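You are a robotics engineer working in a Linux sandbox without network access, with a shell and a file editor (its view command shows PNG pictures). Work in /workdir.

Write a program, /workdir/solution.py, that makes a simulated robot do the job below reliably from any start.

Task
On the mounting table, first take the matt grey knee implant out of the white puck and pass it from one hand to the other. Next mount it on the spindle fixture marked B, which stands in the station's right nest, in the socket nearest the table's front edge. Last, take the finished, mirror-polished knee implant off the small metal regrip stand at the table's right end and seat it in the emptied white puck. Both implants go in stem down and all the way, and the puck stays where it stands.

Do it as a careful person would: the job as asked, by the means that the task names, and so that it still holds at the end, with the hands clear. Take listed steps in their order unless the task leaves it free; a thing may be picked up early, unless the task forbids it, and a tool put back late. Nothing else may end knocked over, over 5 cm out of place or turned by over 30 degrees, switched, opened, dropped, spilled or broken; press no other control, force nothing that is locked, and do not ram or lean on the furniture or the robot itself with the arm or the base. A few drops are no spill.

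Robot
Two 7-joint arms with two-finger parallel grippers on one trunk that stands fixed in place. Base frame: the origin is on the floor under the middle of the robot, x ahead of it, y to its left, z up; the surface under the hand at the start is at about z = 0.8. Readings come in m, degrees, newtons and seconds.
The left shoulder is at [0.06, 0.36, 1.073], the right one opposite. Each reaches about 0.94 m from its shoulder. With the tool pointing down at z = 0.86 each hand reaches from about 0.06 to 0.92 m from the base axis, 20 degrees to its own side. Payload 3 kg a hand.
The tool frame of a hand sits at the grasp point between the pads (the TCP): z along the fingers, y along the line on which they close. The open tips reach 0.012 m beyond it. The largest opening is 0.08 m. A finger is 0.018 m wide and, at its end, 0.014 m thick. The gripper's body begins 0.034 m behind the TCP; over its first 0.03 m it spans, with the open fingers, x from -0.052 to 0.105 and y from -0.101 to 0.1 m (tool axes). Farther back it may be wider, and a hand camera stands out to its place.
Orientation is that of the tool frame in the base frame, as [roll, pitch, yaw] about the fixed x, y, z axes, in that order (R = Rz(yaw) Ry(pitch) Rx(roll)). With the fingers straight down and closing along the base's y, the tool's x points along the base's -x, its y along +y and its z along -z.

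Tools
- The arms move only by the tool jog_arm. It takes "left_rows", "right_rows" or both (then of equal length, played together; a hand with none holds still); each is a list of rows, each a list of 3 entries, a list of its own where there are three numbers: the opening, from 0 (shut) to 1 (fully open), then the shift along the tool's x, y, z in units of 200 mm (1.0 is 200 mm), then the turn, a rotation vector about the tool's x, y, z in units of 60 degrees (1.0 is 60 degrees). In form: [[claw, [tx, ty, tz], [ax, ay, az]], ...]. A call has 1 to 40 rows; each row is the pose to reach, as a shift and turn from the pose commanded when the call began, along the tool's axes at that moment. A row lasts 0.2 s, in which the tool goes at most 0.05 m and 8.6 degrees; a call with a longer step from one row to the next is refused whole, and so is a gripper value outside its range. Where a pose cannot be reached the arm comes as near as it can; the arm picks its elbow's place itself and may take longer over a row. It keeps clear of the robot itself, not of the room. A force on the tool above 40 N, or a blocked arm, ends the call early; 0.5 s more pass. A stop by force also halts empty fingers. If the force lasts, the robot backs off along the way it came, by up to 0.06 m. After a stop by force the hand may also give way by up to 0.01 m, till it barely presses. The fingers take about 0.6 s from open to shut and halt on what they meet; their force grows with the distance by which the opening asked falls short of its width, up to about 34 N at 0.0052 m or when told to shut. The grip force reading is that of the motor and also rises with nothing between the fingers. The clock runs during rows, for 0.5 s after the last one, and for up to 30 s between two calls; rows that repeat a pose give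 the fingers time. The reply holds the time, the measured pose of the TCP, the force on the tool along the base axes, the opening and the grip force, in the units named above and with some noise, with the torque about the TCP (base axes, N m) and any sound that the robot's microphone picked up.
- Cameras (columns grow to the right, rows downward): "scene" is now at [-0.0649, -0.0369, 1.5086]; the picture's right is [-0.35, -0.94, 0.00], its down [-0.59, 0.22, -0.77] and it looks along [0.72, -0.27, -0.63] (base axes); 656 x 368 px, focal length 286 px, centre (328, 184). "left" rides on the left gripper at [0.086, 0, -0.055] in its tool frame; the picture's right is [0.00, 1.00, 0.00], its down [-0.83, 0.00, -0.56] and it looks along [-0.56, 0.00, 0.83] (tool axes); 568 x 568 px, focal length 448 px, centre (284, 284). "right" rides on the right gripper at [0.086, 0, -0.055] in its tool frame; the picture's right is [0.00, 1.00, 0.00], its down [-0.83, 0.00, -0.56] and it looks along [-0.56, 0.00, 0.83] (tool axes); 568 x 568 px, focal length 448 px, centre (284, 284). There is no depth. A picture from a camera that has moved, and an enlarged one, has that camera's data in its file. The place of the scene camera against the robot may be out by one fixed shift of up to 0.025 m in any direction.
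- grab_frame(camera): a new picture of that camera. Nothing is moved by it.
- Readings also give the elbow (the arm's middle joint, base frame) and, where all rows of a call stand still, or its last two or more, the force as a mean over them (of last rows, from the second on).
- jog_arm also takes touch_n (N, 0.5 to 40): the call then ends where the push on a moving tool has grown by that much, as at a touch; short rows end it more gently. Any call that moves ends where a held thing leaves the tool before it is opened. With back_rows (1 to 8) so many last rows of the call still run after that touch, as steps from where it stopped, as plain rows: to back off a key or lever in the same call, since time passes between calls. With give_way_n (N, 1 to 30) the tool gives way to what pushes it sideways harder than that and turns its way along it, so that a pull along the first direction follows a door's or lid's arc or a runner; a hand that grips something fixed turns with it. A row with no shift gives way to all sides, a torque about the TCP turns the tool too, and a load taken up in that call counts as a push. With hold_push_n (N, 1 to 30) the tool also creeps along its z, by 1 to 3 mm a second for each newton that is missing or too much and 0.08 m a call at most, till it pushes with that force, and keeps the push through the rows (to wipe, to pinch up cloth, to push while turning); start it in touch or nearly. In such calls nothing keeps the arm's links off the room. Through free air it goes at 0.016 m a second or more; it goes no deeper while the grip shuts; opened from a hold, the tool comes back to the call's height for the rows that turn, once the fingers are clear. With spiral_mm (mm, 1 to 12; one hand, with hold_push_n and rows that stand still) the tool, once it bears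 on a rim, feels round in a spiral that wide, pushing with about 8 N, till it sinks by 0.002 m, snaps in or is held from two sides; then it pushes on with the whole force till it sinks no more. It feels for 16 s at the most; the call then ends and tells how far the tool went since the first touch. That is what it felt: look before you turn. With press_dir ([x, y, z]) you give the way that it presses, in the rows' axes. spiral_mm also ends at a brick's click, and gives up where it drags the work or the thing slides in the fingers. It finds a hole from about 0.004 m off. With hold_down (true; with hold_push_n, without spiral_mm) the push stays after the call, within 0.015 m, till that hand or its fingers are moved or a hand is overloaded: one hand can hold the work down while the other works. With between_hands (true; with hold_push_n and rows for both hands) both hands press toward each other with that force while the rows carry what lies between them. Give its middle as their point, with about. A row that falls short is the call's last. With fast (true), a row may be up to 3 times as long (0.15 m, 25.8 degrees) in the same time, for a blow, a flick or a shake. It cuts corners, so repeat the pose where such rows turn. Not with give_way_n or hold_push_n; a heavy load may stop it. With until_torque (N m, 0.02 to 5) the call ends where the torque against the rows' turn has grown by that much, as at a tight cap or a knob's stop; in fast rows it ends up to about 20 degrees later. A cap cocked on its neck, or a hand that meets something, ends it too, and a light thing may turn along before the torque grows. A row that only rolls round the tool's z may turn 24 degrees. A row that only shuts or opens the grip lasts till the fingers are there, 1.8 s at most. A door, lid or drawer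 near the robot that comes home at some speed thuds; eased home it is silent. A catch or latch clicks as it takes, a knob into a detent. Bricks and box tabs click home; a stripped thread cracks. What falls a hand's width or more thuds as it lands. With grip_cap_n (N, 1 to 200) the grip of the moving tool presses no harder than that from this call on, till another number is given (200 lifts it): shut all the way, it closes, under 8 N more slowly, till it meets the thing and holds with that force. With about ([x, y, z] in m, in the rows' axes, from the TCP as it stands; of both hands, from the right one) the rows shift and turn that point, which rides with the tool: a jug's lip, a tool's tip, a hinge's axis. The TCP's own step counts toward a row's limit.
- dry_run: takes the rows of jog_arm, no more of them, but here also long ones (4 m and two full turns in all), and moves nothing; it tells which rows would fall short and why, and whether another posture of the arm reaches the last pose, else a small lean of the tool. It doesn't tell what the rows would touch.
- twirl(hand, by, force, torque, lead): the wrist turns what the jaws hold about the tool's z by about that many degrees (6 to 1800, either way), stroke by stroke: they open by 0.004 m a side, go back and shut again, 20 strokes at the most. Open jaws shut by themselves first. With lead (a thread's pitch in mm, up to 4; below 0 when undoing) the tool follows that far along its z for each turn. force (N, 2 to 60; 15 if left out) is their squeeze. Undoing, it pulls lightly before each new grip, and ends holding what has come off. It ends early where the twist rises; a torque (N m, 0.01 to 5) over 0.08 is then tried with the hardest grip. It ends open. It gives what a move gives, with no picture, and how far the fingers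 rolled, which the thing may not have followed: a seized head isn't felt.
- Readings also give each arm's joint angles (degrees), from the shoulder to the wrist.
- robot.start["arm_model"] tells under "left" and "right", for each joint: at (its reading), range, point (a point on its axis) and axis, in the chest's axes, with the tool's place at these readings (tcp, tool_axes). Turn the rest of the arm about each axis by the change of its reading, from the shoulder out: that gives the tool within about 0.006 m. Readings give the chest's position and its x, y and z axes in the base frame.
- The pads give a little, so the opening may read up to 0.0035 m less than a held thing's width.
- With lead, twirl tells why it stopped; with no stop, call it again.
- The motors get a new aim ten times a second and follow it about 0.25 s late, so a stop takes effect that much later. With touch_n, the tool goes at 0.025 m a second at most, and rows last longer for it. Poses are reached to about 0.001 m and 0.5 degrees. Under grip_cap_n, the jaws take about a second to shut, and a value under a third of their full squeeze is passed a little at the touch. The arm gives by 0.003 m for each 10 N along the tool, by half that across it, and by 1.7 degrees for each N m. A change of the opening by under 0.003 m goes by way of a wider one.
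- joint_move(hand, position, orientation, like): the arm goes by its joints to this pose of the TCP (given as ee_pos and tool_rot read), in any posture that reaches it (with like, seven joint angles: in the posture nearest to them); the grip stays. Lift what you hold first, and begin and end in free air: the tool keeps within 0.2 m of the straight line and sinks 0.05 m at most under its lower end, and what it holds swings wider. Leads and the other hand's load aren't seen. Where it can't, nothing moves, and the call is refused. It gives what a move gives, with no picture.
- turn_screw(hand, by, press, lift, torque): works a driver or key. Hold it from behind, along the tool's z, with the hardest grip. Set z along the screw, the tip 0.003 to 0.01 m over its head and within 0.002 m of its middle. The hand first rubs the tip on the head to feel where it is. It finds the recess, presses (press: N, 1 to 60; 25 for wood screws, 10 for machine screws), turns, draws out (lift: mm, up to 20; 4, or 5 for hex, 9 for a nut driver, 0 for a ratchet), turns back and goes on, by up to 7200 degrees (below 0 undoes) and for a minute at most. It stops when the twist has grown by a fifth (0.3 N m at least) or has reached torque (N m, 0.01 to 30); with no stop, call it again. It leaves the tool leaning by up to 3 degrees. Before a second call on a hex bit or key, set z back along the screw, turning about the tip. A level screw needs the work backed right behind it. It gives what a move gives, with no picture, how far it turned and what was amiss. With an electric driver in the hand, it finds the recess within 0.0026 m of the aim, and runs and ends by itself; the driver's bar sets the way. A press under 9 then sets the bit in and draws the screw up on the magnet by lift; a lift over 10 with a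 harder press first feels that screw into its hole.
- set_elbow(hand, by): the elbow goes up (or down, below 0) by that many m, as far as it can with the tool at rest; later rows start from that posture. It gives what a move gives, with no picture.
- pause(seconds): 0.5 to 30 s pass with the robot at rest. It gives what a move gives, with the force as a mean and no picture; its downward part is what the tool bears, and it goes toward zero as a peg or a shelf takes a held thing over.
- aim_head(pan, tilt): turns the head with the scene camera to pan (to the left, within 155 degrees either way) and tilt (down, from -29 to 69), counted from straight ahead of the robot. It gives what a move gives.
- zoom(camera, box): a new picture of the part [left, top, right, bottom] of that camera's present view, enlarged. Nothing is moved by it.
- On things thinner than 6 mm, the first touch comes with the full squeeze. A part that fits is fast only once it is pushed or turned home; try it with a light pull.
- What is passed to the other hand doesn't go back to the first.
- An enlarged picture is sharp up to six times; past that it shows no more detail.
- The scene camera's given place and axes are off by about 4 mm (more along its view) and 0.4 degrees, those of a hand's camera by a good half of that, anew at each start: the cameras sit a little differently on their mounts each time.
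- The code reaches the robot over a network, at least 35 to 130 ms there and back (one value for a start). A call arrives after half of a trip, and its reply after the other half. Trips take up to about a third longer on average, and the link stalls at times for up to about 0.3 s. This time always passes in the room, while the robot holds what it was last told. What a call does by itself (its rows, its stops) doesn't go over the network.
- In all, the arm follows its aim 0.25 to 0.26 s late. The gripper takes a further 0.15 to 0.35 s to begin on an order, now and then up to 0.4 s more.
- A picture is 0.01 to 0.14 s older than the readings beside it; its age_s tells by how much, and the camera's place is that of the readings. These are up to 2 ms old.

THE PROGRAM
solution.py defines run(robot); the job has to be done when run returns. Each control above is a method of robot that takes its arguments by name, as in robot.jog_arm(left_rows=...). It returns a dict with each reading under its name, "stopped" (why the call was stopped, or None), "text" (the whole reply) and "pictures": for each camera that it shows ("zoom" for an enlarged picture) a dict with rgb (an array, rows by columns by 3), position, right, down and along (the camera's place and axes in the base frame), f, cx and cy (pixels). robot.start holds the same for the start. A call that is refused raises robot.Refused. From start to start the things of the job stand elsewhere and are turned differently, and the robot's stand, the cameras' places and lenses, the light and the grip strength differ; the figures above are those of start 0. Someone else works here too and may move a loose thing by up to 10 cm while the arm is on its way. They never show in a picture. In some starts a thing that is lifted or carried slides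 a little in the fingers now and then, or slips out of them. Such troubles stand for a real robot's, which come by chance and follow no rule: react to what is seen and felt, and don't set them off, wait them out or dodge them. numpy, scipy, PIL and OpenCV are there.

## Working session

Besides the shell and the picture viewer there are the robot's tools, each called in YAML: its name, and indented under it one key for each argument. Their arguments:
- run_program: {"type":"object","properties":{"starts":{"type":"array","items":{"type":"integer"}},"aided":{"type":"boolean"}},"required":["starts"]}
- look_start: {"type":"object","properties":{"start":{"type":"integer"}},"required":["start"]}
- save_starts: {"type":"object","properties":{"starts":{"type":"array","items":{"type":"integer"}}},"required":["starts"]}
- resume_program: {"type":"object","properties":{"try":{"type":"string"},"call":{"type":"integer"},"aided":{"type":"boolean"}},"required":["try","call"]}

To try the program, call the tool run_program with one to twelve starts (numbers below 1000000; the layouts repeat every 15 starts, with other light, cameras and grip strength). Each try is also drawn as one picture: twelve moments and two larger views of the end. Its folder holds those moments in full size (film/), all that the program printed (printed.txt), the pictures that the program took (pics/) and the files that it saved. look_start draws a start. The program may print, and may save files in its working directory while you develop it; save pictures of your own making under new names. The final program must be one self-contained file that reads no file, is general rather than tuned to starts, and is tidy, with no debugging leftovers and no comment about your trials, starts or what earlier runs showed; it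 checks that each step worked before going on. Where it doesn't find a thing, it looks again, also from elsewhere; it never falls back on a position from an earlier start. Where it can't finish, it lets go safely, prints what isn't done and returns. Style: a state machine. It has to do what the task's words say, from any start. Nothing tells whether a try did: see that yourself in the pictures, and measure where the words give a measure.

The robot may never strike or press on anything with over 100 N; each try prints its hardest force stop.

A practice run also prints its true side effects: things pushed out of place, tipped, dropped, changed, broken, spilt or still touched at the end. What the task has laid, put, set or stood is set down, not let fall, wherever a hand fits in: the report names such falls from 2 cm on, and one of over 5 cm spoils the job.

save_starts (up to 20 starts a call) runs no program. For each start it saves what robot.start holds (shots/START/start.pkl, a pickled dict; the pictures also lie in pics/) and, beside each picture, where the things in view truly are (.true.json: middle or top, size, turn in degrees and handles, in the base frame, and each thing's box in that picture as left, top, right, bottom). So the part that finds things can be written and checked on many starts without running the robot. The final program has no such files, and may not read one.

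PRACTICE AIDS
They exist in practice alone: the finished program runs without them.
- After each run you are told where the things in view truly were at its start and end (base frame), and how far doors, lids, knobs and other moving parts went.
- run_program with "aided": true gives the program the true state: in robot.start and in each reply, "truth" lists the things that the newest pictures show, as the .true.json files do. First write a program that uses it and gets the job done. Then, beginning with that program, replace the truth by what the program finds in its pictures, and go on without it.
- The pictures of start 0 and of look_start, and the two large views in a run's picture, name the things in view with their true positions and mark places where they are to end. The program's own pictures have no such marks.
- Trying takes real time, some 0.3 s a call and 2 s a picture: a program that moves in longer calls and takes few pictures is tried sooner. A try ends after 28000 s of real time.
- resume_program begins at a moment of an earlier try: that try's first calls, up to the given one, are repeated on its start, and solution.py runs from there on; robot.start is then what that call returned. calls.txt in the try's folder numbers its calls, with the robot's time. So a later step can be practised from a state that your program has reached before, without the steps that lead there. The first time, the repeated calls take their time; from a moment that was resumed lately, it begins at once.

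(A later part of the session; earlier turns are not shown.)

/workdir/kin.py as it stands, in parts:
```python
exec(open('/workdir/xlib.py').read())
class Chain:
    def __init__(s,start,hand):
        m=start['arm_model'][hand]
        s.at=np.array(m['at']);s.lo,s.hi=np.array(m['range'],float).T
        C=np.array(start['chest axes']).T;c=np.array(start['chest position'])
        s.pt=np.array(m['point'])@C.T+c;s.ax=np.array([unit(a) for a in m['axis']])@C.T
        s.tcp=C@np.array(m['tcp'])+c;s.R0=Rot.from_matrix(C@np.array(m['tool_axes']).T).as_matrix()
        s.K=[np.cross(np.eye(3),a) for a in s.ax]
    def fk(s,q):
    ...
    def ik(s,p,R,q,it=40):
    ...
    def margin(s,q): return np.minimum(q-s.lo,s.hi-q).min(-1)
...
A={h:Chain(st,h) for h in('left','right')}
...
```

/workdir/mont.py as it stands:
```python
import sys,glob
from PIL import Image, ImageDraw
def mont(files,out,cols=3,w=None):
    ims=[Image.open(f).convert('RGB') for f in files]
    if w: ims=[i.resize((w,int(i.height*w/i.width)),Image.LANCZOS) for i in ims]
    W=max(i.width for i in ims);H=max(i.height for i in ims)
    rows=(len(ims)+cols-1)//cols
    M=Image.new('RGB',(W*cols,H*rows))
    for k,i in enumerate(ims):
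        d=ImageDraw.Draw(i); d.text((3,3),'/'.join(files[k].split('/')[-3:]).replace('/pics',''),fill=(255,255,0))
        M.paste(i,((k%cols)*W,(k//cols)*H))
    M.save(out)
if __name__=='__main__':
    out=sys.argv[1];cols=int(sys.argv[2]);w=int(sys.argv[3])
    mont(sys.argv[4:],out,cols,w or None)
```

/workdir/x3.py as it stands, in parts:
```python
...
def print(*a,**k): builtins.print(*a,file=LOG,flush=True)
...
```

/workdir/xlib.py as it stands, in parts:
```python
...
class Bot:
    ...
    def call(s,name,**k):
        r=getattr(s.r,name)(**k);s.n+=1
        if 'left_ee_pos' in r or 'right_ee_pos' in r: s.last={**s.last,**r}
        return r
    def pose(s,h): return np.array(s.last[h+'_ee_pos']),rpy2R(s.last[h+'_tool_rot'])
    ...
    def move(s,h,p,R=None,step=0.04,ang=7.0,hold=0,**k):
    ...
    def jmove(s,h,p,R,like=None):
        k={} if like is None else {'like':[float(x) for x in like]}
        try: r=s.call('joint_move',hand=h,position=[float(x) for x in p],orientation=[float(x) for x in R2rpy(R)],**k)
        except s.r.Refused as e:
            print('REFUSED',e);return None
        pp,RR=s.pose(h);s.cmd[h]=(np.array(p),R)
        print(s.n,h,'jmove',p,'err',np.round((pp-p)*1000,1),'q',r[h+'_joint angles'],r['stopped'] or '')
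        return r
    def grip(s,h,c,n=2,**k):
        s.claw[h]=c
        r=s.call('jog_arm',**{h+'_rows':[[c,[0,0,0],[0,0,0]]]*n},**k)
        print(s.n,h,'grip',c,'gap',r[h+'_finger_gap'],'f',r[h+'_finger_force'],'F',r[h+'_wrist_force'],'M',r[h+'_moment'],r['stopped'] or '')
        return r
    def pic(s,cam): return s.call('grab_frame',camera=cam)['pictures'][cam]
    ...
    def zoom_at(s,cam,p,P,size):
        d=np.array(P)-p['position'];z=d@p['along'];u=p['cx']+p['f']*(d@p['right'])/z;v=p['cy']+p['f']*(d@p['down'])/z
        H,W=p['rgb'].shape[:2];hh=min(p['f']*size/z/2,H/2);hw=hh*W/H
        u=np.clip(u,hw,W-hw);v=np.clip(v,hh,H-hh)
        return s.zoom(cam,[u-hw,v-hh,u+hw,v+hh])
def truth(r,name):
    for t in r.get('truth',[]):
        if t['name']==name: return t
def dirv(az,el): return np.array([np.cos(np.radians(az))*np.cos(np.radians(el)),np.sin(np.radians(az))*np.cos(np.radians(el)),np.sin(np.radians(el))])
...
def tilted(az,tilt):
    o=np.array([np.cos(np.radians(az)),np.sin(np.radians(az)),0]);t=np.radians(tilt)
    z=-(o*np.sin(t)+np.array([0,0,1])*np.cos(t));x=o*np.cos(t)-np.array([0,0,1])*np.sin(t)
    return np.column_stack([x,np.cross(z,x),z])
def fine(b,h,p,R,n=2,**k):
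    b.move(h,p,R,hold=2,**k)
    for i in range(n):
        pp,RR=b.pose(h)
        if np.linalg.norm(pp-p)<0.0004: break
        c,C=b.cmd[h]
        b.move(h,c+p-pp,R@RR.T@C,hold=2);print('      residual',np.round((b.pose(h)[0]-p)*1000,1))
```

```bash
cd /workdir && cat > k2.py <<'EOF'
exec(open('kin.py').read())
a=A['left']
seeds=np.random.default_rng(0).uniform(a.lo,a.hi,(250,7));seeds[:,1]=np.abs(seeds[:,1])
for z in (1.07,):
 for az in (165,175,185,195):
  print('az',az,'z',z)
  for y in (-0.06,0.04):
    s=''
    for x in (0.55,0.62,0.69,0.745,0.795,0.845):
        q,e=a.ik(np.array([x,y,z]),tilted(az,90),seeds,50);q=q[(e<1e-3)&(q[:,1]>0)]
        if len(q): b=q[np.argmax(a.margin(q))];s+=' | %2d:%4d %3d %4d %3d %4d %3d %4d'%(a.margin(b),*b)
        else: s+=' |   -'+' '*30
    print(y,s)
EOF
time python3 k2.py
```

```text
az 165 z 1.07
-0.06  | 29: 121  38  -80 124 -134  32 -179 | 24: 100  32  -64 115 -139  34 -183 | 20:  85  39  -57 101 -143  29 -178 | 18:  73  43  -50  89 -145  25 -178 | 19:  67  53  -52  74 -144  18 -173 | 28:  60  70  -67  51 -135   4 -163
0.04  | 15: 138  12  -99 140 -148  47 -189 |  9: 106  24  -75 128 -154  40 -175 |  5:  81  26  -56 115 -158  38 -174 |  2:  51  25  -27 105 -161  37 -183 |  1:  46  33  -25  93 -162  32 -180 |  0:  44  43  -28  77 -163  25 -175
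az 175 z 1.07
-0.06  | 28: 122  70  -92 118 -109   7 -178 | 31: 110  67  -87 108 -115   8 -174 | 27:  96  60  -77  97 -116  14 -181 | 27:  86  71  -83  83 -112   4 -176 | 21:  75  73  -80  72 -101   3 -187 |  8:  67  90  -90  71   -2  -9   93
0.04  | 32: 128  45  -92 134 -131  28 -175 | 27: 111  42  -82 124 -136  29 -174 | 24:  89  33  -63 113 -139  33 -183 | 23:  78  40  -59 101 -140  28 -179 | 23:  70  49  -59  88 -140  22 -175 | 27:  63  60  -63  72 -136  13 -170
az 185 z 1.07
-0.06  |  8: -20  64   85 129 -155 109  110 |  7: 100  81  -75  85  139 -25  -56 |  7: 100  91  -88 108   10  -3   81 |  8:  90  90  -89  97    3  -2   87 |  9:  80  89  -89  85   -3   0   93 | 13:  69  85  -87  68  -17   5  103
0.04  | 26: 125  69  -95 130 -106   8 -182 | 29: 112  69  -91 118 -113   8 -175 | 31:  99  67  -86 106 -114   9 -176 | 25:  88  63  -80  97 -111  11 -183 | 22:  79  76  -88  84 -100   0 -182 |  9:  68  73  -81  74  -89   3 -199
az 195 z 1.07
-0.06  |  5: -12  61   82 123 -147 118  113 |  8: 113  90  -89 115    0  12   89 | 11: 101  87  -89 103   -9  12   97 | 15:  90  83  -86  92  -19  14  103 | 10:  80  79  -82  78  -28  18  108 | 13:   6  68   58  61 -149  73  105
0.04  |  7: 114  81  -78 108  144 -25  -56 |  9: 102  83  -79  96  149 -23  -62 |  7:  88  84  -79  81  151 -25  -66 |  8:  92  90  -89 108    0  -1   90 | 10:  83  88  -90  97  -11   0   99 | 10:  72  84  -87  82  -24   5  108
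real	0m9.157s
user	0m9.044s
sys	0m0.144s
```

```bash
cd /workdir && sed -n '2,30p' kin.py | sed '/^st=pickle/,$d' > chain.py && tail -3 chain.py && cat > x4.py <<'EOF'
import builtins
LOG=open('log.txt','w')
def print(*a,**k): builtins.print(*a,file=LOG,flush=True)
say=builtins.print
MATT,POL='matt knee implant','polished knee implant'
def foot(t): return np.array(t['centre'])-[0,0,0.039]
def best(ch,p,R,q0):
    seeds=np.clip(np.array(q0)+np.random.default_rng(0).normal(0,15,(60,7)),ch.lo,ch.hi)
    q,e=ch.ik(np.array(p),R,seeds,40);q=q[e<1e-3]
    return q[np.argmax(ch.margin(q)-0.1*np.abs(q-q0).max(1))]
def rel(b,h,r,nm=MATT):
    t=truth(r,nm);pp,RR=b.pose(h)
    return (np.round(RR.T@(np.array(t['centre'])-pp)*1000,1),t['tilt'],t['yaw'],b.last[h+'_finger_gap']) if t else None
def run(robot):
    b=Bot(robot);L=Chain(robot.start,'left')
    b.move('left',[0.40,0.25,1.2])
    r=b.call('grab_frame',camera='scene')
    t=truth(r,MATT) or truth(robot.start,MATT);S=np.array(truth(r,'fixture B socket 1')['top'])
    M=foot(t);D=tilted(0,0)
    b.move('right',M+[0,0,0.25],tilted(270,0));b.move('right',M+[0,0,0.13],D,hold=2);b.pic('right')
    fine(b,'right',M+[0,0,0.058],D,step=0.02)
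    r=b.grip('right',0.048/0.08,2);say('loose',rel(b,'right',r),r['right_wrist_force'])
    r=b.move('right',M+[0,0,0.068],D,step=0.003,hold=2);say('hang',rel(b,'right',r),r['right_wrist_force'])
    r=b.grip('right',0,1);say('squeeze',rel(b,'right',r),r['right_wrist_force'])
    r=b.move('right',M+[0,0,0.12],D,step=0.01);say('up',rel(b,'right',r),r['right_wrist_force']);b.pic('right')
    az=170;o=dirv(az,0);H=S+0.2*o+[0,0,0.0];R=tilted(az,90)
    r=b.move('right',H+[0,0,0.0615],tilted(az+180,0),hold=2);say('there',rel(b,'right',r))
    fine(b,'right',H+[0,0,0.0615],tilted(az+180,0))
    p=H+0.1*o+[0,0,0.04];q=best(L,p,R,[110,45,-75,118,-130,25,-178]);say(np.round(q))
    b.jmove('left',p,R,like=q);b.pic('left');b.pic('scene');b.pic('right')
    for z in (0.041,0.037,0.033,0.029,0.025,0.021):
        fine(b,'left',H+0.004*o+[0,0,z],R,step=0.01)
        if z==0.041: b.pic('left');b.pic('right');b.zoom_at('scene',b.pic('scene'),H+[0,0,0.05],0.25)
        r=b.grip('left',0.016/0.08,2,grip_cap_n=3);say(z,r['left_finger_gap'],r['left_wrist_force'],rel(b,'right',r),np.round(r['left_joint angles']))
        if z==0.041: b.pic('left');b.pic('right');b.zoom_at('scene',b.pic('scene'),H+[0,0,0.05],0.25)
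        b.grip('left',1,1)
EOF
cat xlib.py chain.py x4.py > solution.py
```

```text
    def sols(s,p,R,n=400):
        q,e=s.ik(np.array(p),R,np.random.default_rng(0).uniform(s.lo,s.hi,(n,7)),60)
        q=q[e<1e-3];q=q[np.argsort(-s.margin(q))];out=[]
```

run_program:
  starts: [4]
  aided: true

```text
start 4: the program ran to its end; ended at 97 s after 55 calls; force stops 0; side effects: casting is still touched; picture: runs/017_start4/film.png
truly, at the start (base frame, m): matt knee implant middle [0.452, -0.3, 0.859], turned -90.0 degrees; fixture B socket 1 top [0.795, -0.01, 1.03], turned -110.0 degrees; polished knee implant middle [0.645, -0.65, 1.029], turned -30.0 degrees; white puck socket top [0.452, -0.3, 0.82], turned -90.0 degrees; spindle fixture middle [0.85, -0.01, 1.19], turned -90.0 degrees
truly, at the end (base frame, m): matt knee implant middle [0.598, 0.022, 1.077], turned -100.0 degrees; fixture B socket 1 top [0.795, -0.01, 1.03], turned -110.0 degrees; white puck socket top [0.452, -0.308, 0.82], turned -90.0 degrees; catch tray middle [0.617, -0.02, 0.807], turned -90.0 degrees; right turning nest middle [0.85, -0.01, 0.959], turned to -0.0 degrees (shut 0.0, open 360.0); spindle fixture middle [0.85, -0.01, 1.19], turned -90.0 degrees; catch tray middle [0.617, 0.3, 0.807], turned -90.0 degrees; left turning nest middle [0.85, 0.31, 0.959], turned to 0.0 degrees (shut 0.0, open 360.0); spindle fixture middle [0.85, 0.31, 1.19], turned -90.0 degrees; carrier puck middle [0.452, -0.308, 0.823], turned -90.0 degrees
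truly, parts that move: right table drawer slides from 0 (shut) to 380 (open) mm: 0 at the start, 0 to 0 on the way, 0 at the end; right turning nest turns from 0 (shut) to 360 (open) degrees: -0 at the start, -0 to -0 on the way, -0 at the end; left turning nest turns from 0 (shut) to 360 (open) degrees: 0 at the start, 0 to 0 on the way, 0 at the end
loose (array([ 0.7,  0.1, 18.4]), 0, -90.0, 0.048) [-0.1, 0.2, 0.3]
hang (array([-0.4,  1.1, 24.5]), 0, -90.0, 0.048) [1.7, 0.5, -3.1]
squeeze (array([-0.5,  4.7, 18.7]), 6, -90.0, 0.0391) [-0.9, 0.5, -0.5]
up (array([-0.4,  4.5, 18.5]), 6, -90.0, 0.0392) [-0.7, 0.8, -2.5]
there (array([-0.1,  5.6, 18.1]), 6, -100.0, 0.0391)
[ 139.   55.  -97.  141. -139.   24. -161.]
0.041 0.0673 [0.4, -0.1, -0.2] (array([ 0.4,  5.5, 18.3]), 7, -100.0, 0.0383) [ 118.   52.  -87.  126. -145.   25. -158.]
0.037 0.0207 [-2.0, -3.6, 0.2] (array([ 0.7,  4.4, 16.9]), 6, -100.0, 0.037) [ 118.   52.  -86.  126. -145.   25. -158.]
0.033 0.0161 [-0.4, -3.3, -0.1] (array([ 0.1,  3.8, 16.6]), 4, -100.0, 0.0355) [ 118.   53.  -86.  126. -144.   26. -157.]
0.029 0.0165 [-1.4, -3.4, 0.2] (array([ 0.7,  2.9, 15.7]), 3, -100.0, 0.035) [ 117.   53.  -86.  126. -145.   26. -157.]
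0.025 0.0313 [0.2, 0.6, 0.3] (array([ 0.7,  2.9, 15.6]), 4, -100.0, 0.0346) [ 117.   53.  -85.  126. -145.   26. -156.]
0.021 0.0155 [-1.1, -2.5, 1.1] (array([ 0.9,  2.2, 14.5]), 3, -100.0, 0.0332) [ 117.   54.  -84.  126. -144.   26. -156.]
```

```bash
cd /workdir && ls runs/017_start4/pics/*.png && cut -c1-220 runs/017_start4/log.txt | sed -n '1,30p'; python3 mont.py tmp/a.png 4 500 $(ls runs/017_start4/pics/*.png | grep -v 000_ | grep -v scene)
```

```text
runs/017_start4/pics/000_left.png
runs/017_start4/pics/000_right.png
runs/017_start4/pics/000_scene.png
runs/017_start4/pics/002_scene.png
runs/017_start4/pics/006_right.png
runs/017_start4/pics/016_right.png
runs/017_start4/pics/024_left.png
runs/017_start4/pics/025_scene.png
runs/017_start4/pics/026_right.png
runs/017_start4/pics/031_left.png
runs/017_start4/pics/032_right.png
runs/017_start4/pics/033_scene.png
runs/017_start4/pics/034_zoom.png
runs/017_start4/pics/037_left.png
runs/017_start4/pics/038_right.png
runs/017_start4/pics/039_scene.png
runs/017_start4/pics/040_zoom.png
1 left move [0.4  0.25 1.2 ] err [ 1.6 -0.4  0.7] ang 0 F [0.0, 0.3, -0.3] q [31.6, -37.1, -10.3, 133.9, -6.1, 82.7, 24.1] 
3 right move [ 0.452 -0.3    1.07 ] err [-0.3 -0.4 -2.2] ang 0.3 F [0.4, 0.1, 1.3] q [9.1, -26.2, -0.3, 145.8, -0.3, 60.6, -81.3] 
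4 right move [ 0.452 -0.3    0.95 ] err [0.1 0.5 0.9] ang 0.2 F [0.5, 0.4, 0.8] q [24.2, -15.4, -16.2, 154.8, -6.5, 40.1, -166.6] 
6 right move [ 0.452 -0.3    0.878] err [0.3 0.  1.1] ang 0.1 F [0.0, 1.0, 0.0] q [25.7, -3.5, -17.5, 156.9, -2.2, 26.4, -169.9] 
7 right move [ 0.4517 -0.3     0.8769] err [0.7 0.  0.7] ang 0.3 F [0.1, 0.6, 0.4] q [25.7, -3.2, -17.5, 156.9, -2.0, 26.2, -170.0] 
      residual [ 0.4  0.  -0.4]
8 right move [ 0.4513 -0.3     0.8773] err [-0.1  0.1 -0. ] ang 0.4 F [0.9, 0.2, 0.2] q [25.7, -3.3, -17.4, 157.1, -2.1, 26.1, -169.9] 
      residual [-0.8  0.1 -0.7]
9 right grip 0.6 gap 0.048 f 0.1 F [-0.1, 0.2, 0.3] M [-0.02, 0.03, 0.04] 
10 right move [ 0.452 -0.3    0.888] err [ 0.4  0.2 -0.5] ang 0.4 F [1.7, 0.5, -3.1] q [25.4, -5.0, -17.2, 156.7, -3.6, 28.2, -168.3] 
11 right grip 0 gap 0.0391 f 38.2 F [-0.9, 0.5, -0.5] M [0.05, 0.02, 0.03] 
12 right move [ 0.452 -0.3    0.94 ] err [-0.6 -0.5  0.5] ang 0.1 F [-0.7, 0.8, -2.5] q [24.3, -14.0, -16.4, 155.4, -6.4, 38.2, -166.7] 
14 right move [0.598  0.0247 1.0915] err [ 1.1  1.8 -0.4] ang 0.2 F [0.9, -0.2, -2.9] q [36.6, 19.9, -1.2, 88.6, 0.4, 71.6, -134.4] 
15 right move [0.598  0.0247 1.0915] err [ 1.   1.6 -0.4] ang 0.2 F [-0.5, 0.1, -3.5] q [36.6, 19.9, -1.2, 88.6, 0.4, 71.6, -134.5] 
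16 right move [0.5971 0.0232 1.0919] err [0.4 1.5 0.2] ang 0.2 F [0.6, -0.6, -3.5] q [36.5, 19.4, -1.1, 89.1, 0.4, 71.5, -135.0] 
      residual [-0.5 -0.   0.6]
17 right move [0.5976 0.0232 1.0913] err [-0.1  1.5 -0.1] ang 0.3 F [-0.3, 0.0, -3.3] q [36.6, 19.5, -1.2, 89.3, 0.4, 71.3, -134.5] 
      residual [-0.5 -0.  -0.3]
18 left jmove [0.4996 0.0421 1.07  ] err [ 0.2 -0.2 -0.2] q [138.4, 57.6, -96.8, 140.2, -140.5, 21.9, -157.9] 
22 left move [0.5941 0.0254 1.071 ] err [ 0.4 -0.1  0. ] ang 0.3 F [0.2, -0.5, -0.5] q [117.9, 52.3, -87.0, 125.4, -145.2, 24.7, -158.0] 
23 left move [0.5937 0.0255 1.071 ] err [ 0.8 -0.1 -0.1] ang 0.4 F [0.3, 0.1, 0.4] q [117.9, 51.7, -86.9, 125.6, -146.1, 25.2, -157.5] 
      residual [ 0.4 -0.  -0.1]
24 left move [0.5933 0.0256 1.0711] err [ 0.4 -0.2  0.1] ang 0.2 F [-0.4, 0.4, 0.4] q [118.2, 52.4, -87.0, 125.8, -144.8, 25.2, -157.6] 
      residual [-0.4 -0.   0.2]
29 left grip 0.2 gap 0.0673 f 3.8 F [0.4, -0.1, -0.2] M [-0.01, -0.03, 0.03] 
34 left grip 1 gap 0.0801 f 0.0 F [0.4, 0.1, -0.2] M [0.0, -0.02, 0.02] 
35 left move [0.5941 0.0254 1.067 ] err [0.1 0.1 0. ] ang 0.3 F [-0.3, 0.2, -0.4] q [117.8, 52.5, -86.5, 125.6, -145.1, 25.1, -157.7] 
36 left grip 0.2 gap 0.0207 f 3.9 F [-2.0, -3.6, 0.2] M [-0.01, -0.05, -0.01] 
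37 left grip 1 gap 0.0796 f 0.1 F [-0.9, -0.4, 0.8] M [-0.01, -0.02, 0.0] 
38 left move [0.5941 0.0254 1.063 ] err [ 0.6 -0.2  0.5] ang 0.1 F [0.0, 0.3, 0.1] q [117.4, 52.7, -86.0, 125.7, -145.1, 25.6, -157.3] 
```

View /workdir/tmp/a.png

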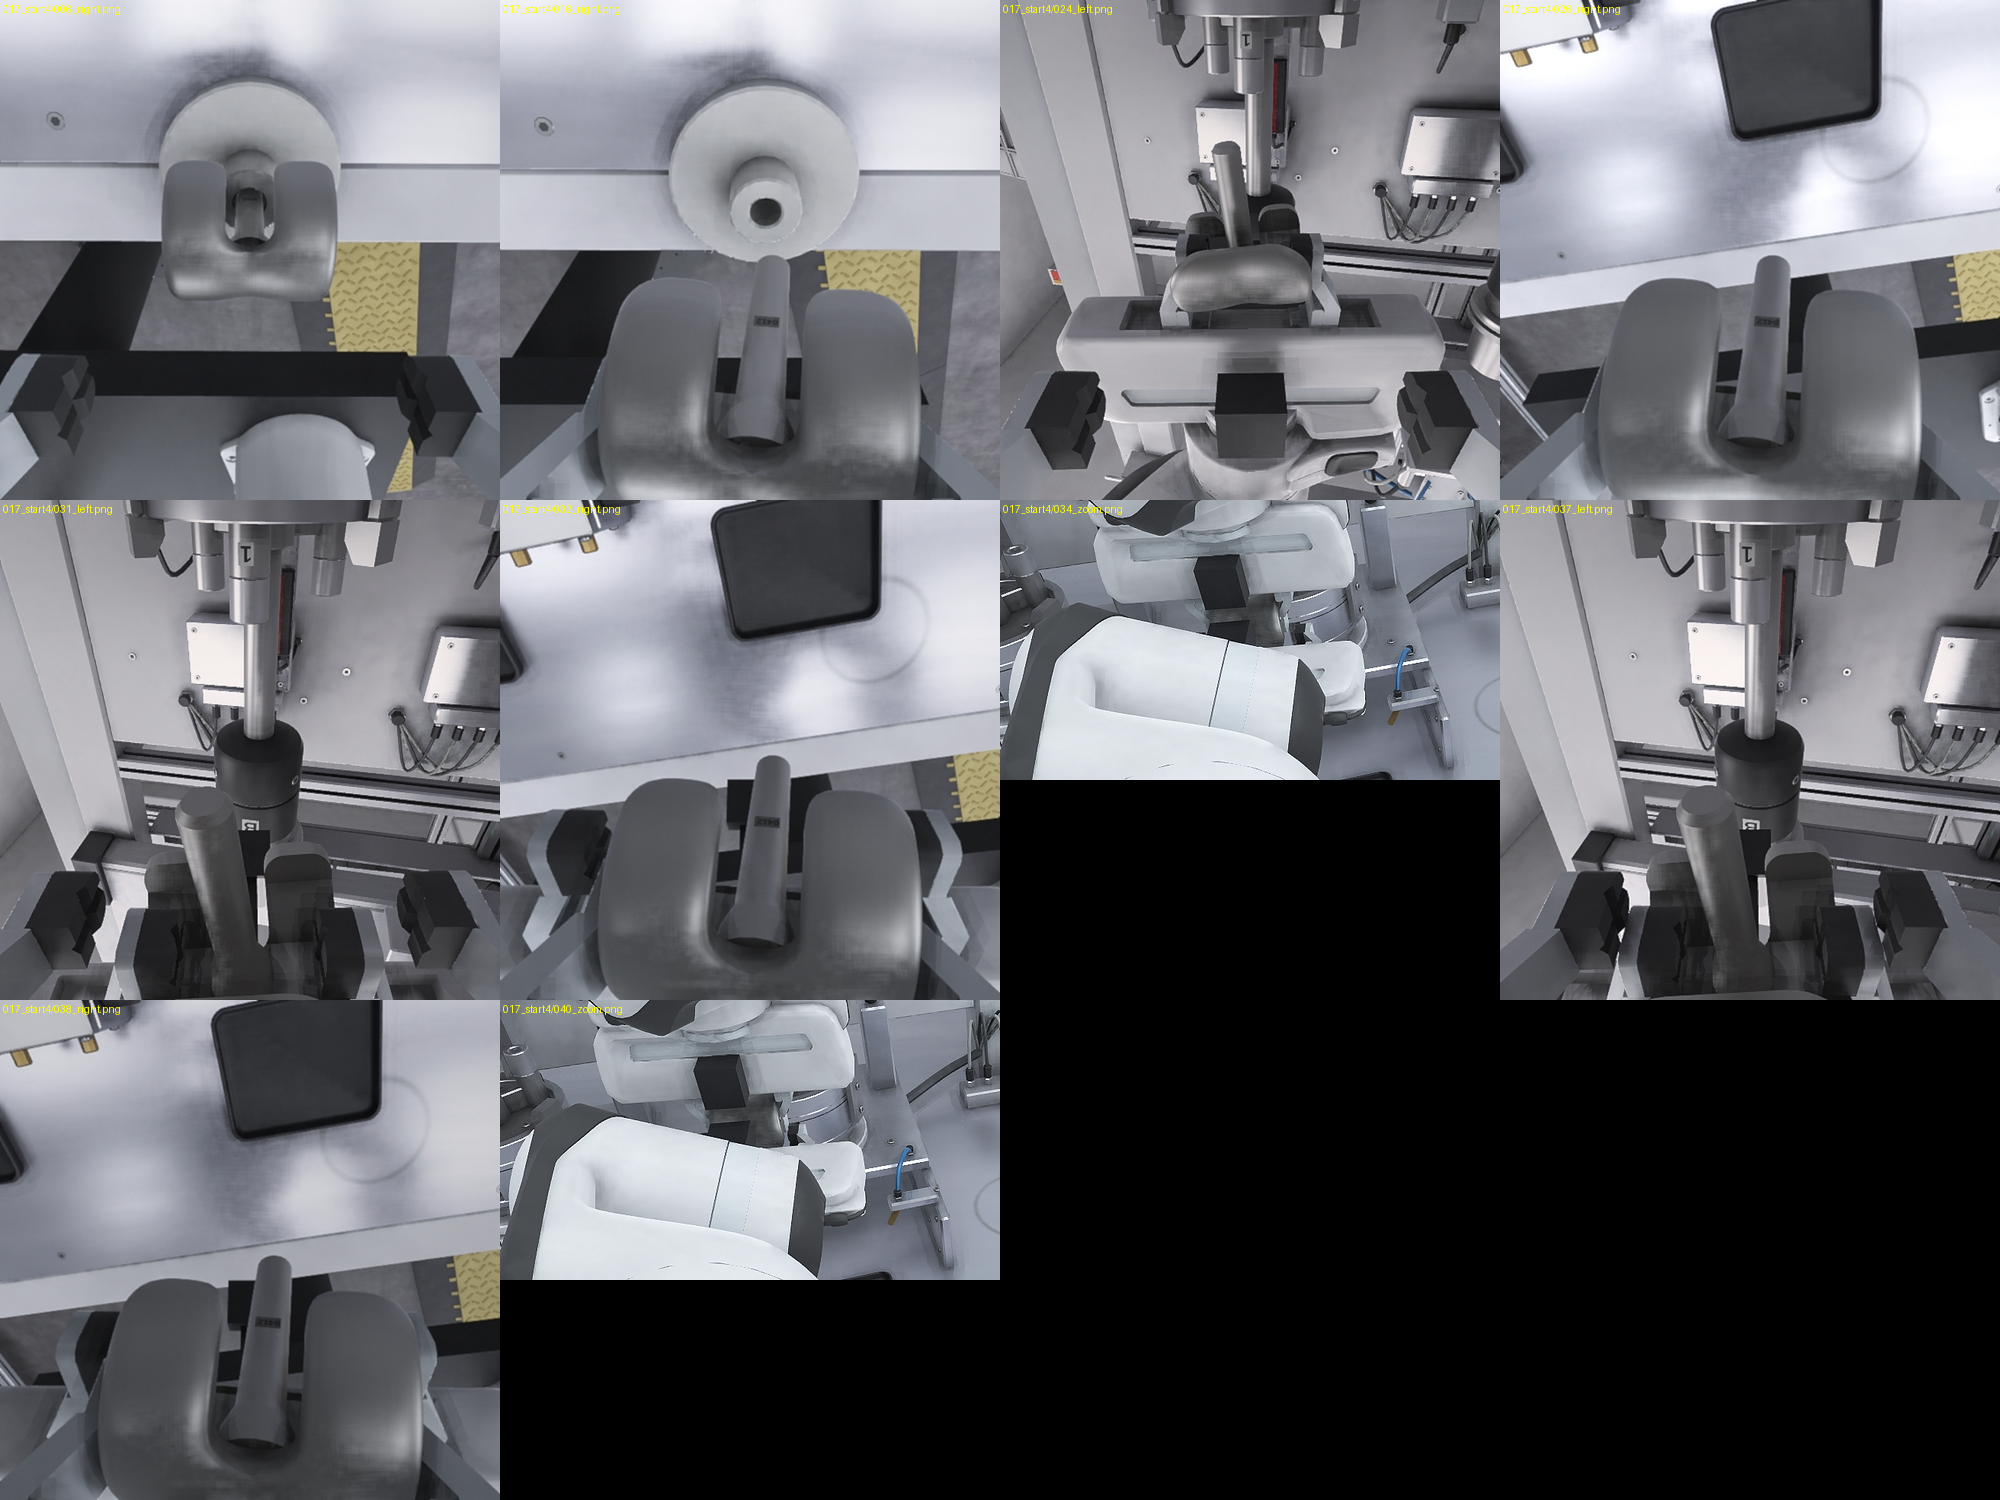

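```bash
cd /workdir && python3 - <<'EOF'
s=open('kin.py').read()
open('chain.py','w').write(s[s.index('class Chain'):s.index('st=pickle')])
s=open('x4.py').read()
open('xcommon.py','w').write(s[:s.index('def run')])
EOF
cat > x5.py <<'EOF'
def fmt(x): return 'none' if x is None else '%s t%d y%d g%.4f'%(x[0],x[1],x[2],x[3])
def run(robot):
    b=Bot(robot);L=Chain(robot.start,'left')
    b.move('left',[0.40,0.25,1.2])
    r=b.call('grab_frame',camera='scene')
    t=truth(r,MATT) or truth(robot.start,MATT);S=np.array(truth(r,'fixture B socket 1')['top'])
    M=foot(t);D=tilted(0,0)
    b.move('right',M+[0,0,0.25],tilted(270,0));b.move('right',M+[0,0,0.13],D,hold=2)
    fine(b,'right',M+[0,0,0.058],D,step=0.02,n=1)
    r=b.grip('right',0.048/0.08,2)
    r=b.move('right',M+[0,0,0.068],D,step=0.003,hold=2)
    r=b.grip('right',0,1,grip_cap_n=6);say('sq',fmt(rel(b,'right',r)),r['right_finger_force'])
    r=b.move('right',M+[0,0,0.12],D,step=0.01);say('up',fmt(rel(b,'right',r)))
    az=170;o=dirv(az,0);H=S+0.2*o+[0,0,0.0];R=tilted(az,90)
    r=b.move('right',H+[0,0,0.0635],tilted(az+180,0),hold=2);say('there',fmt(rel(b,'right',r)))
    p=H+0.07*o+[0,0,0.03];q=best(L,p,R,[110,45,-75,118,-130,25,-178])
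    b.jmove('left',p,R,like=q);b.pic('right')
    H=b.pose('right')[0]-[0,0,0.0635]
    b.claw['left']=0.5
    fine(b,'left',H+0.002*o+[0,0,0.030],R,step=0.02,n=1);b.pic('left')
    r=b.grip('left',0,1);say('took',fmt(rel(b,'left',r)),r['left_wrist_force'],fmt(rel(b,'right',r)))
    r=b.grip('right',1,1);say('rel',fmt(rel(b,'left',r)))
    c,C=b.cmd['right'];b.move('right',c+[0,0,0.06],C,step=0.02);r=b.move('right',c+[0,-0.25,0.15],C);b.pic('left')
    last=None
    for i in range(8):
        r=b.move('left',S+[0,0,0.07]+(0.06 if i%2==0 else 0.22)*o,R,step=0.02,hold=1);x=rel(b,'left',r)
        if x is None or last is None or np.linalg.norm(x[0]-last[0])>1.7: say(i,fmt(x),r.get('heard',''),(r['stopped'] or '')[:60],np.round(r['left_joint angles']));b.pic('left')
        last=x
        if r['left_finger_gap']<0.005: return
    if last and last[1]>8:
        r=b.grip('left',0.048/0.08,8);say('loose',fmt(rel(b,'left',r)));b.pic('left');return
    r=b.move('left',S+[0,0,0.066]+0.002*o,R,step=0.02,hold=2);b.pic('left')
    t=truth(r,MATT);e=S+[0,0,0.031]-foot(t);c,C=b.cmd['left'];b.move('left',c+e,C,hold=1);b.pic('left')
    c,C=b.cmd['left'];r=b.move('left',c-[0,0,0.032],C,step=0.003,touch_n=4);say('in',b.pose('left')[0]-S,truth(r,MATT)['centre'],np.round(r['left_joint angles']));b.pic('left')
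    r=b.grip('left',0.5,3);c,C=b.cmd['left'];r=b.move('left',c+0.08*o+[0,0,0.002],C,step=0.02);b.pic('left')
EOF
cat xlib.py chain.py xcommon.py x5.py > solution.py
```

```text
(no output)
```

run_program:
  starts: [4,0,1,2,11]
  aided: true

```text
start 4: the program ran to its end; ended at 41 s after 23 calls; force stops 0; side effects: none; picture: runs/018_start4/film.png
truly, at the start (base frame, m): matt knee implant middle [0.452, -0.3, 0.859], turned -90.0 degrees; fixture B socket 1 top [0.795, -0.01, 1.03], turned -110.0 degrees; polished knee implant middle [0.645, -0.65, 1.029], turned -30.0 degrees; white puck socket top [0.452, -0.3, 0.82], turned -90.0 degrees; spindle fixture middle [0.85, -0.01, 1.19], turned -90.0 degrees
truly, at the end (base frame, m): matt knee implant middle [0.538, -0.27, 0.83], turned -179.0 degrees; fixture B socket 1 top [0.795, -0.01, 1.03], turned -110.0 degrees; polished knee implant middle [0.645, -0.65, 1.029], turned -30.0 degrees; white puck socket top [0.452, -0.3, 0.82], turned -90.0 degrees; spindle fixture middle [0.85, -0.01, 1.19], turned -90.0 degrees; right turning nest middle [0.85, -0.01, 0.959], turned to -0.0 degrees (shut 0.0, open 360.0); catch tray middle [0.606, 0.021, 0.807], turned -103.0 degrees; spindle fixture middle [0.85, 0.31, 1.19], turned -90.0 degrees; left turning nest middle [0.85, 0.31, 0.959], turned to 0.0 degrees (shut 0.0, open 360.0)
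truly, parts that move: right table drawer slides from 0 (shut) to 380 (open) mm: 0 at the start, 0 to 0 on the way, 0 at the end; right turning nest turns from 0 (shut) to 360 (open) degrees: -0 at the start, -0 to -0 on the way, -0 at the end; left turning nest turns from 0 (shut) to 360 (open) degrees: 0 at the start, 0 to 0 on the way, 0 at the end; middle table drawer slides from 0 (shut) to 380 (open) mm: 0 at the start, 0 to 0 on the way, 0 at the end
sq [-0.2  0.  23.7] t0 y-90 g0.0460 4.4
up [-0.1 -0.3 24. ] t0 y-90 g0.0460
there [-0.7 -0.4 23.8] t0 y-100 g0.0460
took [-11.4 -47.7  -5.6] t1 y-100 g0.0001 [-0.4, 0.1, 1.1] [-0.3 -0.7 15.9] t1 y-100 g0.0353
rel [ 237.5 -338.4  -24.6] t97 y-11 g0.0001
0 [ 276.6 -294.3 -150.4] t90 y-179 g0.0001   [  84.   45.  -66.   97. -144.   22. -172.]

start 0: the program ran to its end; ended at 63 s after 34 calls; force stops 0; side effects: casting is still touched; picture: runs/018_start0/film.png
truly, at the start (base frame, m): matt knee implant middle [0.53, -0.3, 0.859], turned -90.0 degrees; fixture B socket 1 top [0.845, -0.01, 1.03], turned -110.0 degrees; polished knee implant middle [0.695, -0.65, 1.029], turned -30.0 degrees; white puck socket top [0.53, -0.3, 0.82], turned -90.0 degrees; spindle fixture middle [0.9, -0.01, 1.19], turned -90.0 degrees
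truly, at the end (base frame, m): matt knee implant middle [0.626, 0.027, 1.083], turned -100.0 degrees; fixture B socket 1 top [0.845, -0.01, 1.03], turned -110.0 degrees; white puck socket top [0.53, -0.3, 0.82], turned -90.0 degrees; spindle fixture middle [0.9, -0.01, 1.19], turned -90.0 degrees; right turning nest middle [0.9, -0.01, 0.959], turned to -0.0 degrees (shut 0.0, open 360.0); catch tray middle [0.695, -0.02, 0.807], turned -90.0 degrees; spindle fixture middle [0.9, 0.31, 1.19], turned -90.0 degrees; catch tray middle [0.695, 0.3, 0.807], turned -90.0 degrees; left turning nest middle [0.9, 0.31, 0.959], turned to 0.0 degrees (shut 0.0, open 360.0); carrier puck middle [0.53, -0.3, 0.823], turned -90.0 degrees
truly, parts that move: right table drawer slides from 0 (shut) to 380 (open) mm: 0 at the start, 0 to 0 on the way, 0 at the end; right turning nest turns from 0 (shut) to 360 (open) degrees: -0 at the start, -0 to -0 on the way, -0 at the end; left turning nest turns from 0 (shut) to 360 (open) degrees: 0 at the start, 0 to 0 on the way, 0 at the end
sq [-0.2 -0.1 23.8] t1 y-90 g0.0455 5.6
up [-0.2 -0.4 23.6] t1 y-90 g0.0455
there [ 0.5  0.3 23.8] t1 y-100 g0.0455
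took [-11.3  -0.7   4.2] t2 y-100 g0.0116 [-0.5, 0.0, 0.5] [ 1.2  0.2 22.6] t2 y-100 g0.0445
rel [-11.7   0.6   4.4] t2 y-100 g0.0116
0 [-10.9  -0.6   4.3] t2 y-100 g0.0116   [  73.   49.  -61.   85. -146.   18. -171.]
3 [-8.5 -0.4  4. ] t4 y-100 g0.0116   [ 110.   32.  -81.  122. -145.   32. -178.]
7 [-6.  -0.2  4.3] t10 y-100 g0.0116   [ 109.   30.  -80.  122. -145.   32. -180.]
loose [17.  -1.6 -3.7] t52 y-100 g0.0481

start 1: the program ran to its end; ended at 43 s after 23 calls; force stops 1, the hardest at 40 N; side effects: none; picture: runs/018_start1/film.png
truly, at the start (base frame, m): matt knee implant middle [0.465, -0.3, 0.859], turned -90.0 degrees; fixture B socket 1 top [0.795, -0.01, 1.03], turned -110.0 degrees; polished knee implant middle [0.645, -0.65, 1.029], turned -30.0 degrees; white puck socket top [0.465, -0.3, 0.82], turned -90.0 degrees
truly, at the end (base frame, m): matt knee implant middle [0.761, -0.009, 1.095], turned -91.0 degrees; fixture B socket 1 top [0.795, -0.01, 1.03], turned -110.0 degrees; polished knee implant middle [0.645, -0.65, 1.029], turned -30.0 degrees; white puck socket top [0.465, -0.3, 0.82], turned -90.0 degrees; spindle fixture middle [0.85, -0.01, 1.19], turned -90.0 degrees; right turning nest middle [0.85, -0.01, 0.959], turned to -0.0 degrees (shut 0.0, open 360.0); catch tray middle [0.63, -0.02, 0.807], turned -90.0 degrees; spindle fixture middle [0.85, 0.31, 1.19], turned -90.0 degrees; left turning nest middle [0.85, 0.31, 0.959], turned to 0.0 degrees (shut 0.0, open 360.0)
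truly, parts that move: right table drawer slides from 0 (shut) to 380 (open) mm: 0 at the start, 0 to 0 on the way, 0 at the end; right turning nest turns from 0 (shut) to 360 (open) degrees: -0 at the start, -0 to -0 on the way, -0 at the end; left turning nest turns from 0 (shut) to 360 (open) degrees: 0 at the start, 0 to 0 on the way, 0 at the end; middle table drawer slides from 0 (shut) to 380 (open) mm: 0 at the start, 0 to 0 on the way, 0 at the end
sq [ 0.2 -0.1 23.9] t0 y-90 g0.0459 6.7
up [ 0.4 -0.3 23.9] t0 y-90 g0.0459
there [ 0.2 -0.4 24. ] t0 y-100 g0.0459
took [-22.7  -7.4  14. ] t22 y-98 g0.0001 [-0.4, 0.2, 0.5] [ 9.   7.1 12.1] t22 y-98 g0.0377
rel [-0.3 -5.3 24.8] t34 y-88 g0.0001
0 [ 2.3 -6.1 25.7] t40 y-90 g0.0001   [  84.   45.  -66.   97. -145.   22. -172.]

start 2: the program ran to its end; ended at 45 s after 23 calls; force stops 0; side effects: none; picture: runs/018_start2/film.png
truly, at the start (base frame, m): matt knee implant middle [0.578, -0.3, 0.859], turned -90.0 degrees; fixture B socket 1 top [0.795, -0.01, 1.03], turned -110.0 degrees; polished knee implant middle [0.645, -0.65, 1.029], turned -30.0 degrees; white puck socket top [0.578, -0.3, 0.82], turned -90.0 degrees
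truly, at the end (base frame, m): matt knee implant middle [0.615, -0.218, 0.839], turned -98.0 degrees; fixture B socket 1 top [0.795, -0.01, 1.03], turned -110.0 degrees; polished knee implant middle [0.645, -0.65, 1.029], turned -30.0 degrees; white puck socket top [0.578, -0.3, 0.82], turned -90.0 degrees; left turning nest middle [0.85, 0.31, 0.959], turned to 0.0 degrees (shut 0.0, open 360.0); catch tray middle [0.743, 0.3, 0.807], turned -90.0 degrees; spindle fixture middle [0.85, 0.31, 1.19], turned -90.0 degrees; right turning nest middle [0.85, -0.01, 0.959], turned to -0.0 degrees (shut 0.0, open 360.0); spindle fixture middle [0.85, -0.01, 1.19], turned -90.0 degrees; catch tray middle [0.743, -0.02, 0.807], turned -90.0 degrees; middle table drawer middle [0.57, 0.257, 0.665], slid to 0.0 (shut 0.0, open 0.38); socket tray middle [0.803, 0.64, 0.817], turned -90.0 degrees; carrier puck middle [0.578, -0.3, 0.823], turned -90.0 degrees
truly, parts that move: right turning nest turns from 0 (shut) to 360 (open) degrees: -0 at the start, -0 to -0 on the way, -0 at the end; right table drawer slides from 0 (shut) to 380 (open) mm: 0 at the start, 0 to 0 on the way, 0 at the end; left turning nest turns from 0 (shut) to 360 (open) degrees: 0 at the start, 0 to 0 on the way, 0 at the end; middle table drawer slides from 0 (shut) to 380 (open) mm: 0 at the start, 0 to 0 on the way, 0 at the end
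sq [-0.1 -0.3 23.6] t0 y-90 g0.0461 6.7
up [-0.4 -0.1 23.8] t0 y-90 g0.0458
there [ 0.2 -0.4 24.4] t0 y-100 g0.0457
took [  67.8 -165.7   20.2] t14 y-100 g0.0000 [-1.0, -0.5, -0.7] [ 6.5  3.2 18.7] t14 y-100 g0.0416
rel [ 286.7 -333.4   76.4] t143 y142 g0.0000
0 [ 355.3  195.9 -306.5] t174 y-98 g0.0000   [  59.   29.  -45.  117. -111.   44. -118.]

start 11: the program ran to its end; ended at 42 s after 23 calls; force stops 0; side effects: none; picture: runs/018_start11/film.png
truly, at the start (base frame, m): matt knee implant middle [0.454, -0.3, 0.859], turned -90.0 degrees; fixture B socket 1 top [0.795, -0.01, 1.03], turned -110.0 degrees; polished knee implant middle [0.645, -0.65, 1.029], turned -30.0 degrees; white puck socket top [0.454, -0.3, 0.82], turned -90.0 degrees
truly, at the end (base frame, m): matt knee implant middle [0.621, -0.07, 0.834], turned 174.0 degrees; fixture B socket 1 top [0.795, -0.01, 1.03], turned -110.0 degrees; polished knee implant middle [0.645, -0.65, 1.029], turned -30.0 degrees; white puck socket top [0.454, -0.3, 0.82], turned -90.0 degrees; spindle fixture middle [0.85, -0.01, 1.19], turned -90.0 degrees; right turning nest middle [0.85, -0.01, 0.959], turned to -0.0 degrees (shut 0.0, open 360.0); spindle fixture middle [0.85, 0.31, 1.19], turned -90.0 degrees; left turning nest middle [0.85, 0.31, 0.959], turned to 0.0 degrees (shut 0.0, open 360.0); catch tray middle [0.618, -0.04, 0.807], turned -89.0 degrees
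truly, parts that move: right table drawer slides from 0 (shut) to 380 (open) mm: 0 at the start, 0 to 0 on the way, 0 at the end; right turning nest turns from 0 (shut) to 360 (open) degrees: -0 at the start, -0 to -0 on the way, -0 at the end; left turning nest turns from 0 (shut) to 360 (open) degrees: 0 at the start, 0 to 0 on the way, 0 at the end; middle table drawer slides from 0 (shut) to 380 (open) mm: 0 at the start, 0 to 0 on the way, 0 at the end
sq [ 0.5 -0.2 24.2] t0 y-90 g0.0461 6.0
up [ 0.2  0.4 24.3] t0 y-90 g0.0461
there [ 0.4  0.1 23.9] t0 y-100 g0.0461
took [234.  -95.6  38.5] t90 y174 g0.0000 [-0.2, 0.2, -1.0] [ 38.8  90.6 260.2] t90 y174 g0.0000
rel [234.  -95.7  38.3] t90 y174 g0.0000
0 [ 279.3  -29.1 -129.1] t90 y174 g0.0000   [  79.   42.  -63.  100. -138.   26. -160.]
```

```bash
cd /workdir && for s in 4 1 2 11; do echo == $s; grep -E "left|REFUSED" runs/018_start$s/log.txt | cut -c1-330 | sed -n '2,5p'; done
```

```text
== 4
12 left jmove [0.5291 0.0369 1.06  ] err [ 23.9  26.9 -30.4] q [120.6, 26.0, -79.6, 137.8, -117.0, 47.1, -153.5] stopped (right hand): the held thing left the tool; the commanded pose is now the measured one
14 left move [0.5947 0.0241 1.0601] err [ 18.4  39.8 -32.3] ang 45.2 F [-20.5, -2.2, -0.6] q [104.8, 31.9, -70.9, 129.1, -125.6, 42.7, -145.4] 
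15 left move [ 0.5764 -0.0156  1.0924] err [ 34.2  83.3 -19. ] ang 45.3 F [-1.7, 1.7, -3.2] q [114.9, 34.6, -85.6, 129.1, -145.1, 31.8, -174.0] stopped in row 9 (right hand): the held thing left the tool; the commanded pose is now the measured one
17 left grip 0 gap 0.0001 f 31.2 F [-0.4, 0.1, 1.1] M [0.04, 0.0, -0.07] 
== 1
12 left jmove [0.5291 0.0369 1.06  ] err [ 32.4  37.9 -25.4] q [118.5, 25.6, -78.3, 136.9, -112.2, 49.1, -149.9] stopped (right hand): the held thing left the tool; the commanded pose is now the measured one
14 left move [0.5959 0.0201 1.0595] err [  5.4  55.7 -23.1] ang 53.3 F [-3.0, 1.6, 0.9] q [108.5, 29.9, -73.1, 131.3, -117.3, 45.7, -145.6] stopped in row 4 (left hand): the force on the tool passed its limit at 40 N (the readings are from after the stop); the commanded pose is now the measured one
15 left move [0.5959 0.0201 1.0595] err [ 0.5  0.2 -1.1] ang 0.5 F [0.4, 0.3, 0.1] q [114.5, 36.7, -80.3, 127.5, -140.3, 34.5, -174.7] 
17 left grip 0 gap 0.0001 f 25.8 F [-0.4, 0.2, 0.5] M [-0.01, 0.0, 0.01] 
== 2
12 left jmove [0.5291 0.0369 1.06  ] err [ 36.8  75.8 -35.6] q [104.0, 17.9, -63.2, 133.5, -90.4, 60.3, -127.7] stopped (right hand): the held thing left the tool; the commanded pose is now the measured one
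14 left move [0.5946 0.0253 1.0593] err [ 29.2 121.  -44.1] ang 98.7 F [-0.2, 0.2, 0.6] q [93.9, 25.9, -62.7, 128.2, -93.5, 50.1, -125.0] 
15 left move [ 0.5655 -0.0956  1.1034] err [ 46.7 283.7  36.6] ang 98.9 F [-0.2, 0.0, -0.2] q [74.2, -20.3, -54.5, 140.9, -163.9, 43.1, -208.3] 
17 left grip 0 gap 0.0 f 25.5 F [-1.0, -0.5, -0.7] M [0.01, 0.01, 0.01] 
== 11
12 left jmove [0.5291 0.0369 1.06  ] err [ 14.9   9.4 -13.4] q [127.5, 31.4, -86.8, 138.3, -126.6, 41.7, -166.2] stopped (right hand): the held thing left the tool; the commanded pose is now the measured one
14 left move [0.5958 0.0264 1.0605] err [ 15.7  18.2 -14.2] ang 22.4 F [0.9, -0.6, -0.2] q [108.9, 34.2, -75.7, 127.7, -132.0, 38.4, -162.1] 
15 left move [0.5802 0.0083 1.0747] err [18.7 23.  -7. ] ang 22.6 F [-0.2, -0.4, 0.1] q [115.4, 35.5, -82.3, 128.4, -142.6, 34.9, -174.2] 
17 left grip 0 gap 0.0 f 24.5 F [-0.2, 0.2, -1.0] M [0.01, 0.0, 0.0] 
```

```bash
cd /workdir && cat > x5.py <<'EOF'
def fmt(x): return 'none' if x is None else '%s t%d g%.4f'%(x[0],x[1],x[3])
def run(robot):
    b=Bot(robot);L=Chain(robot.start,'left')
    b.move('left',[0.40,0.25,1.2])
    r=b.call('grab_frame',camera='scene')
    t=truth(r,MATT) or truth(robot.start,MATT);S=np.array(truth(r,'fixture B socket 1')['top'])
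    az=170;o=dirv(az,0);H=S+0.17*o+[0,0,0.0];R=tilted(az,90)
    p=H+0.09*o+[0,0,0.03];q=best(L,p,R,[110,45,-75,118,-130,25,-178])
    b.jmove('left',p,R,like=q)
    M=foot(t);D=tilted(0,0)
    b.move('right',M+[0,0,0.25],tilted(270,0));b.move('right',M+[0,0,0.13],D,hold=2)
    fine(b,'right',M+[0,0,0.058],D,step=0.02,n=1)
    r=b.grip('right',0.048/0.08,2)
    r=b.move('right',M+[0,0,0.068],D,step=0.003,hold=2)
    r=b.grip('right',0,1,grip_cap_n=6)
    r=b.move('right',M+[0,0,0.12],D,step=0.01)
    r=b.move('right',H+[0,-0.2,0.0635],tilted(az+180,0))
    r=b.move('right',H+[0,0,0.0635],tilted(az+180,0),hold=2);say('there',fmt(rel(b,'right',r)),r['stopped'])
    H=b.pose('right')[0]-[0,0,0.0635]
    b.claw['left']=0.5
    fine(b,'left',H+0.002*o+[0,0,0.027],R,step=0.02,n=1)
    r=b.grip('left',0,1);say('took',fmt(rel(b,'left',r)))
    r=b.grip('right',1,1)
    c,C=b.cmd['right'];b.move('right',c+[0,0,0.06],C,step=0.02);r=b.move('right',c+[0,-0.25,0.15],C);say('clear',r['clock'],fmt(rel(b,'left',r)))
    last=rel(b,'left',r)
    for i in range(24):
        r=b.move('left',S+[0,0,0.07]+(0.08 if i%2==0 else 0.22)*o,R,step=0.02,hold=1);x=rel(b,'left',r)
        if x is None or last is None or np.linalg.norm(x[0]-last[0])>1.5: say(i,r['clock'],fmt(x),r.get('heard',''),(r['stopped'] or '')[:60])
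        last=x
        if r['left_finger_gap']<0.005: return
    b.pic('left')
EOF
cat xlib.py chain.py xcommon.py x5.py > solution.py
```

```text
(no output)
```

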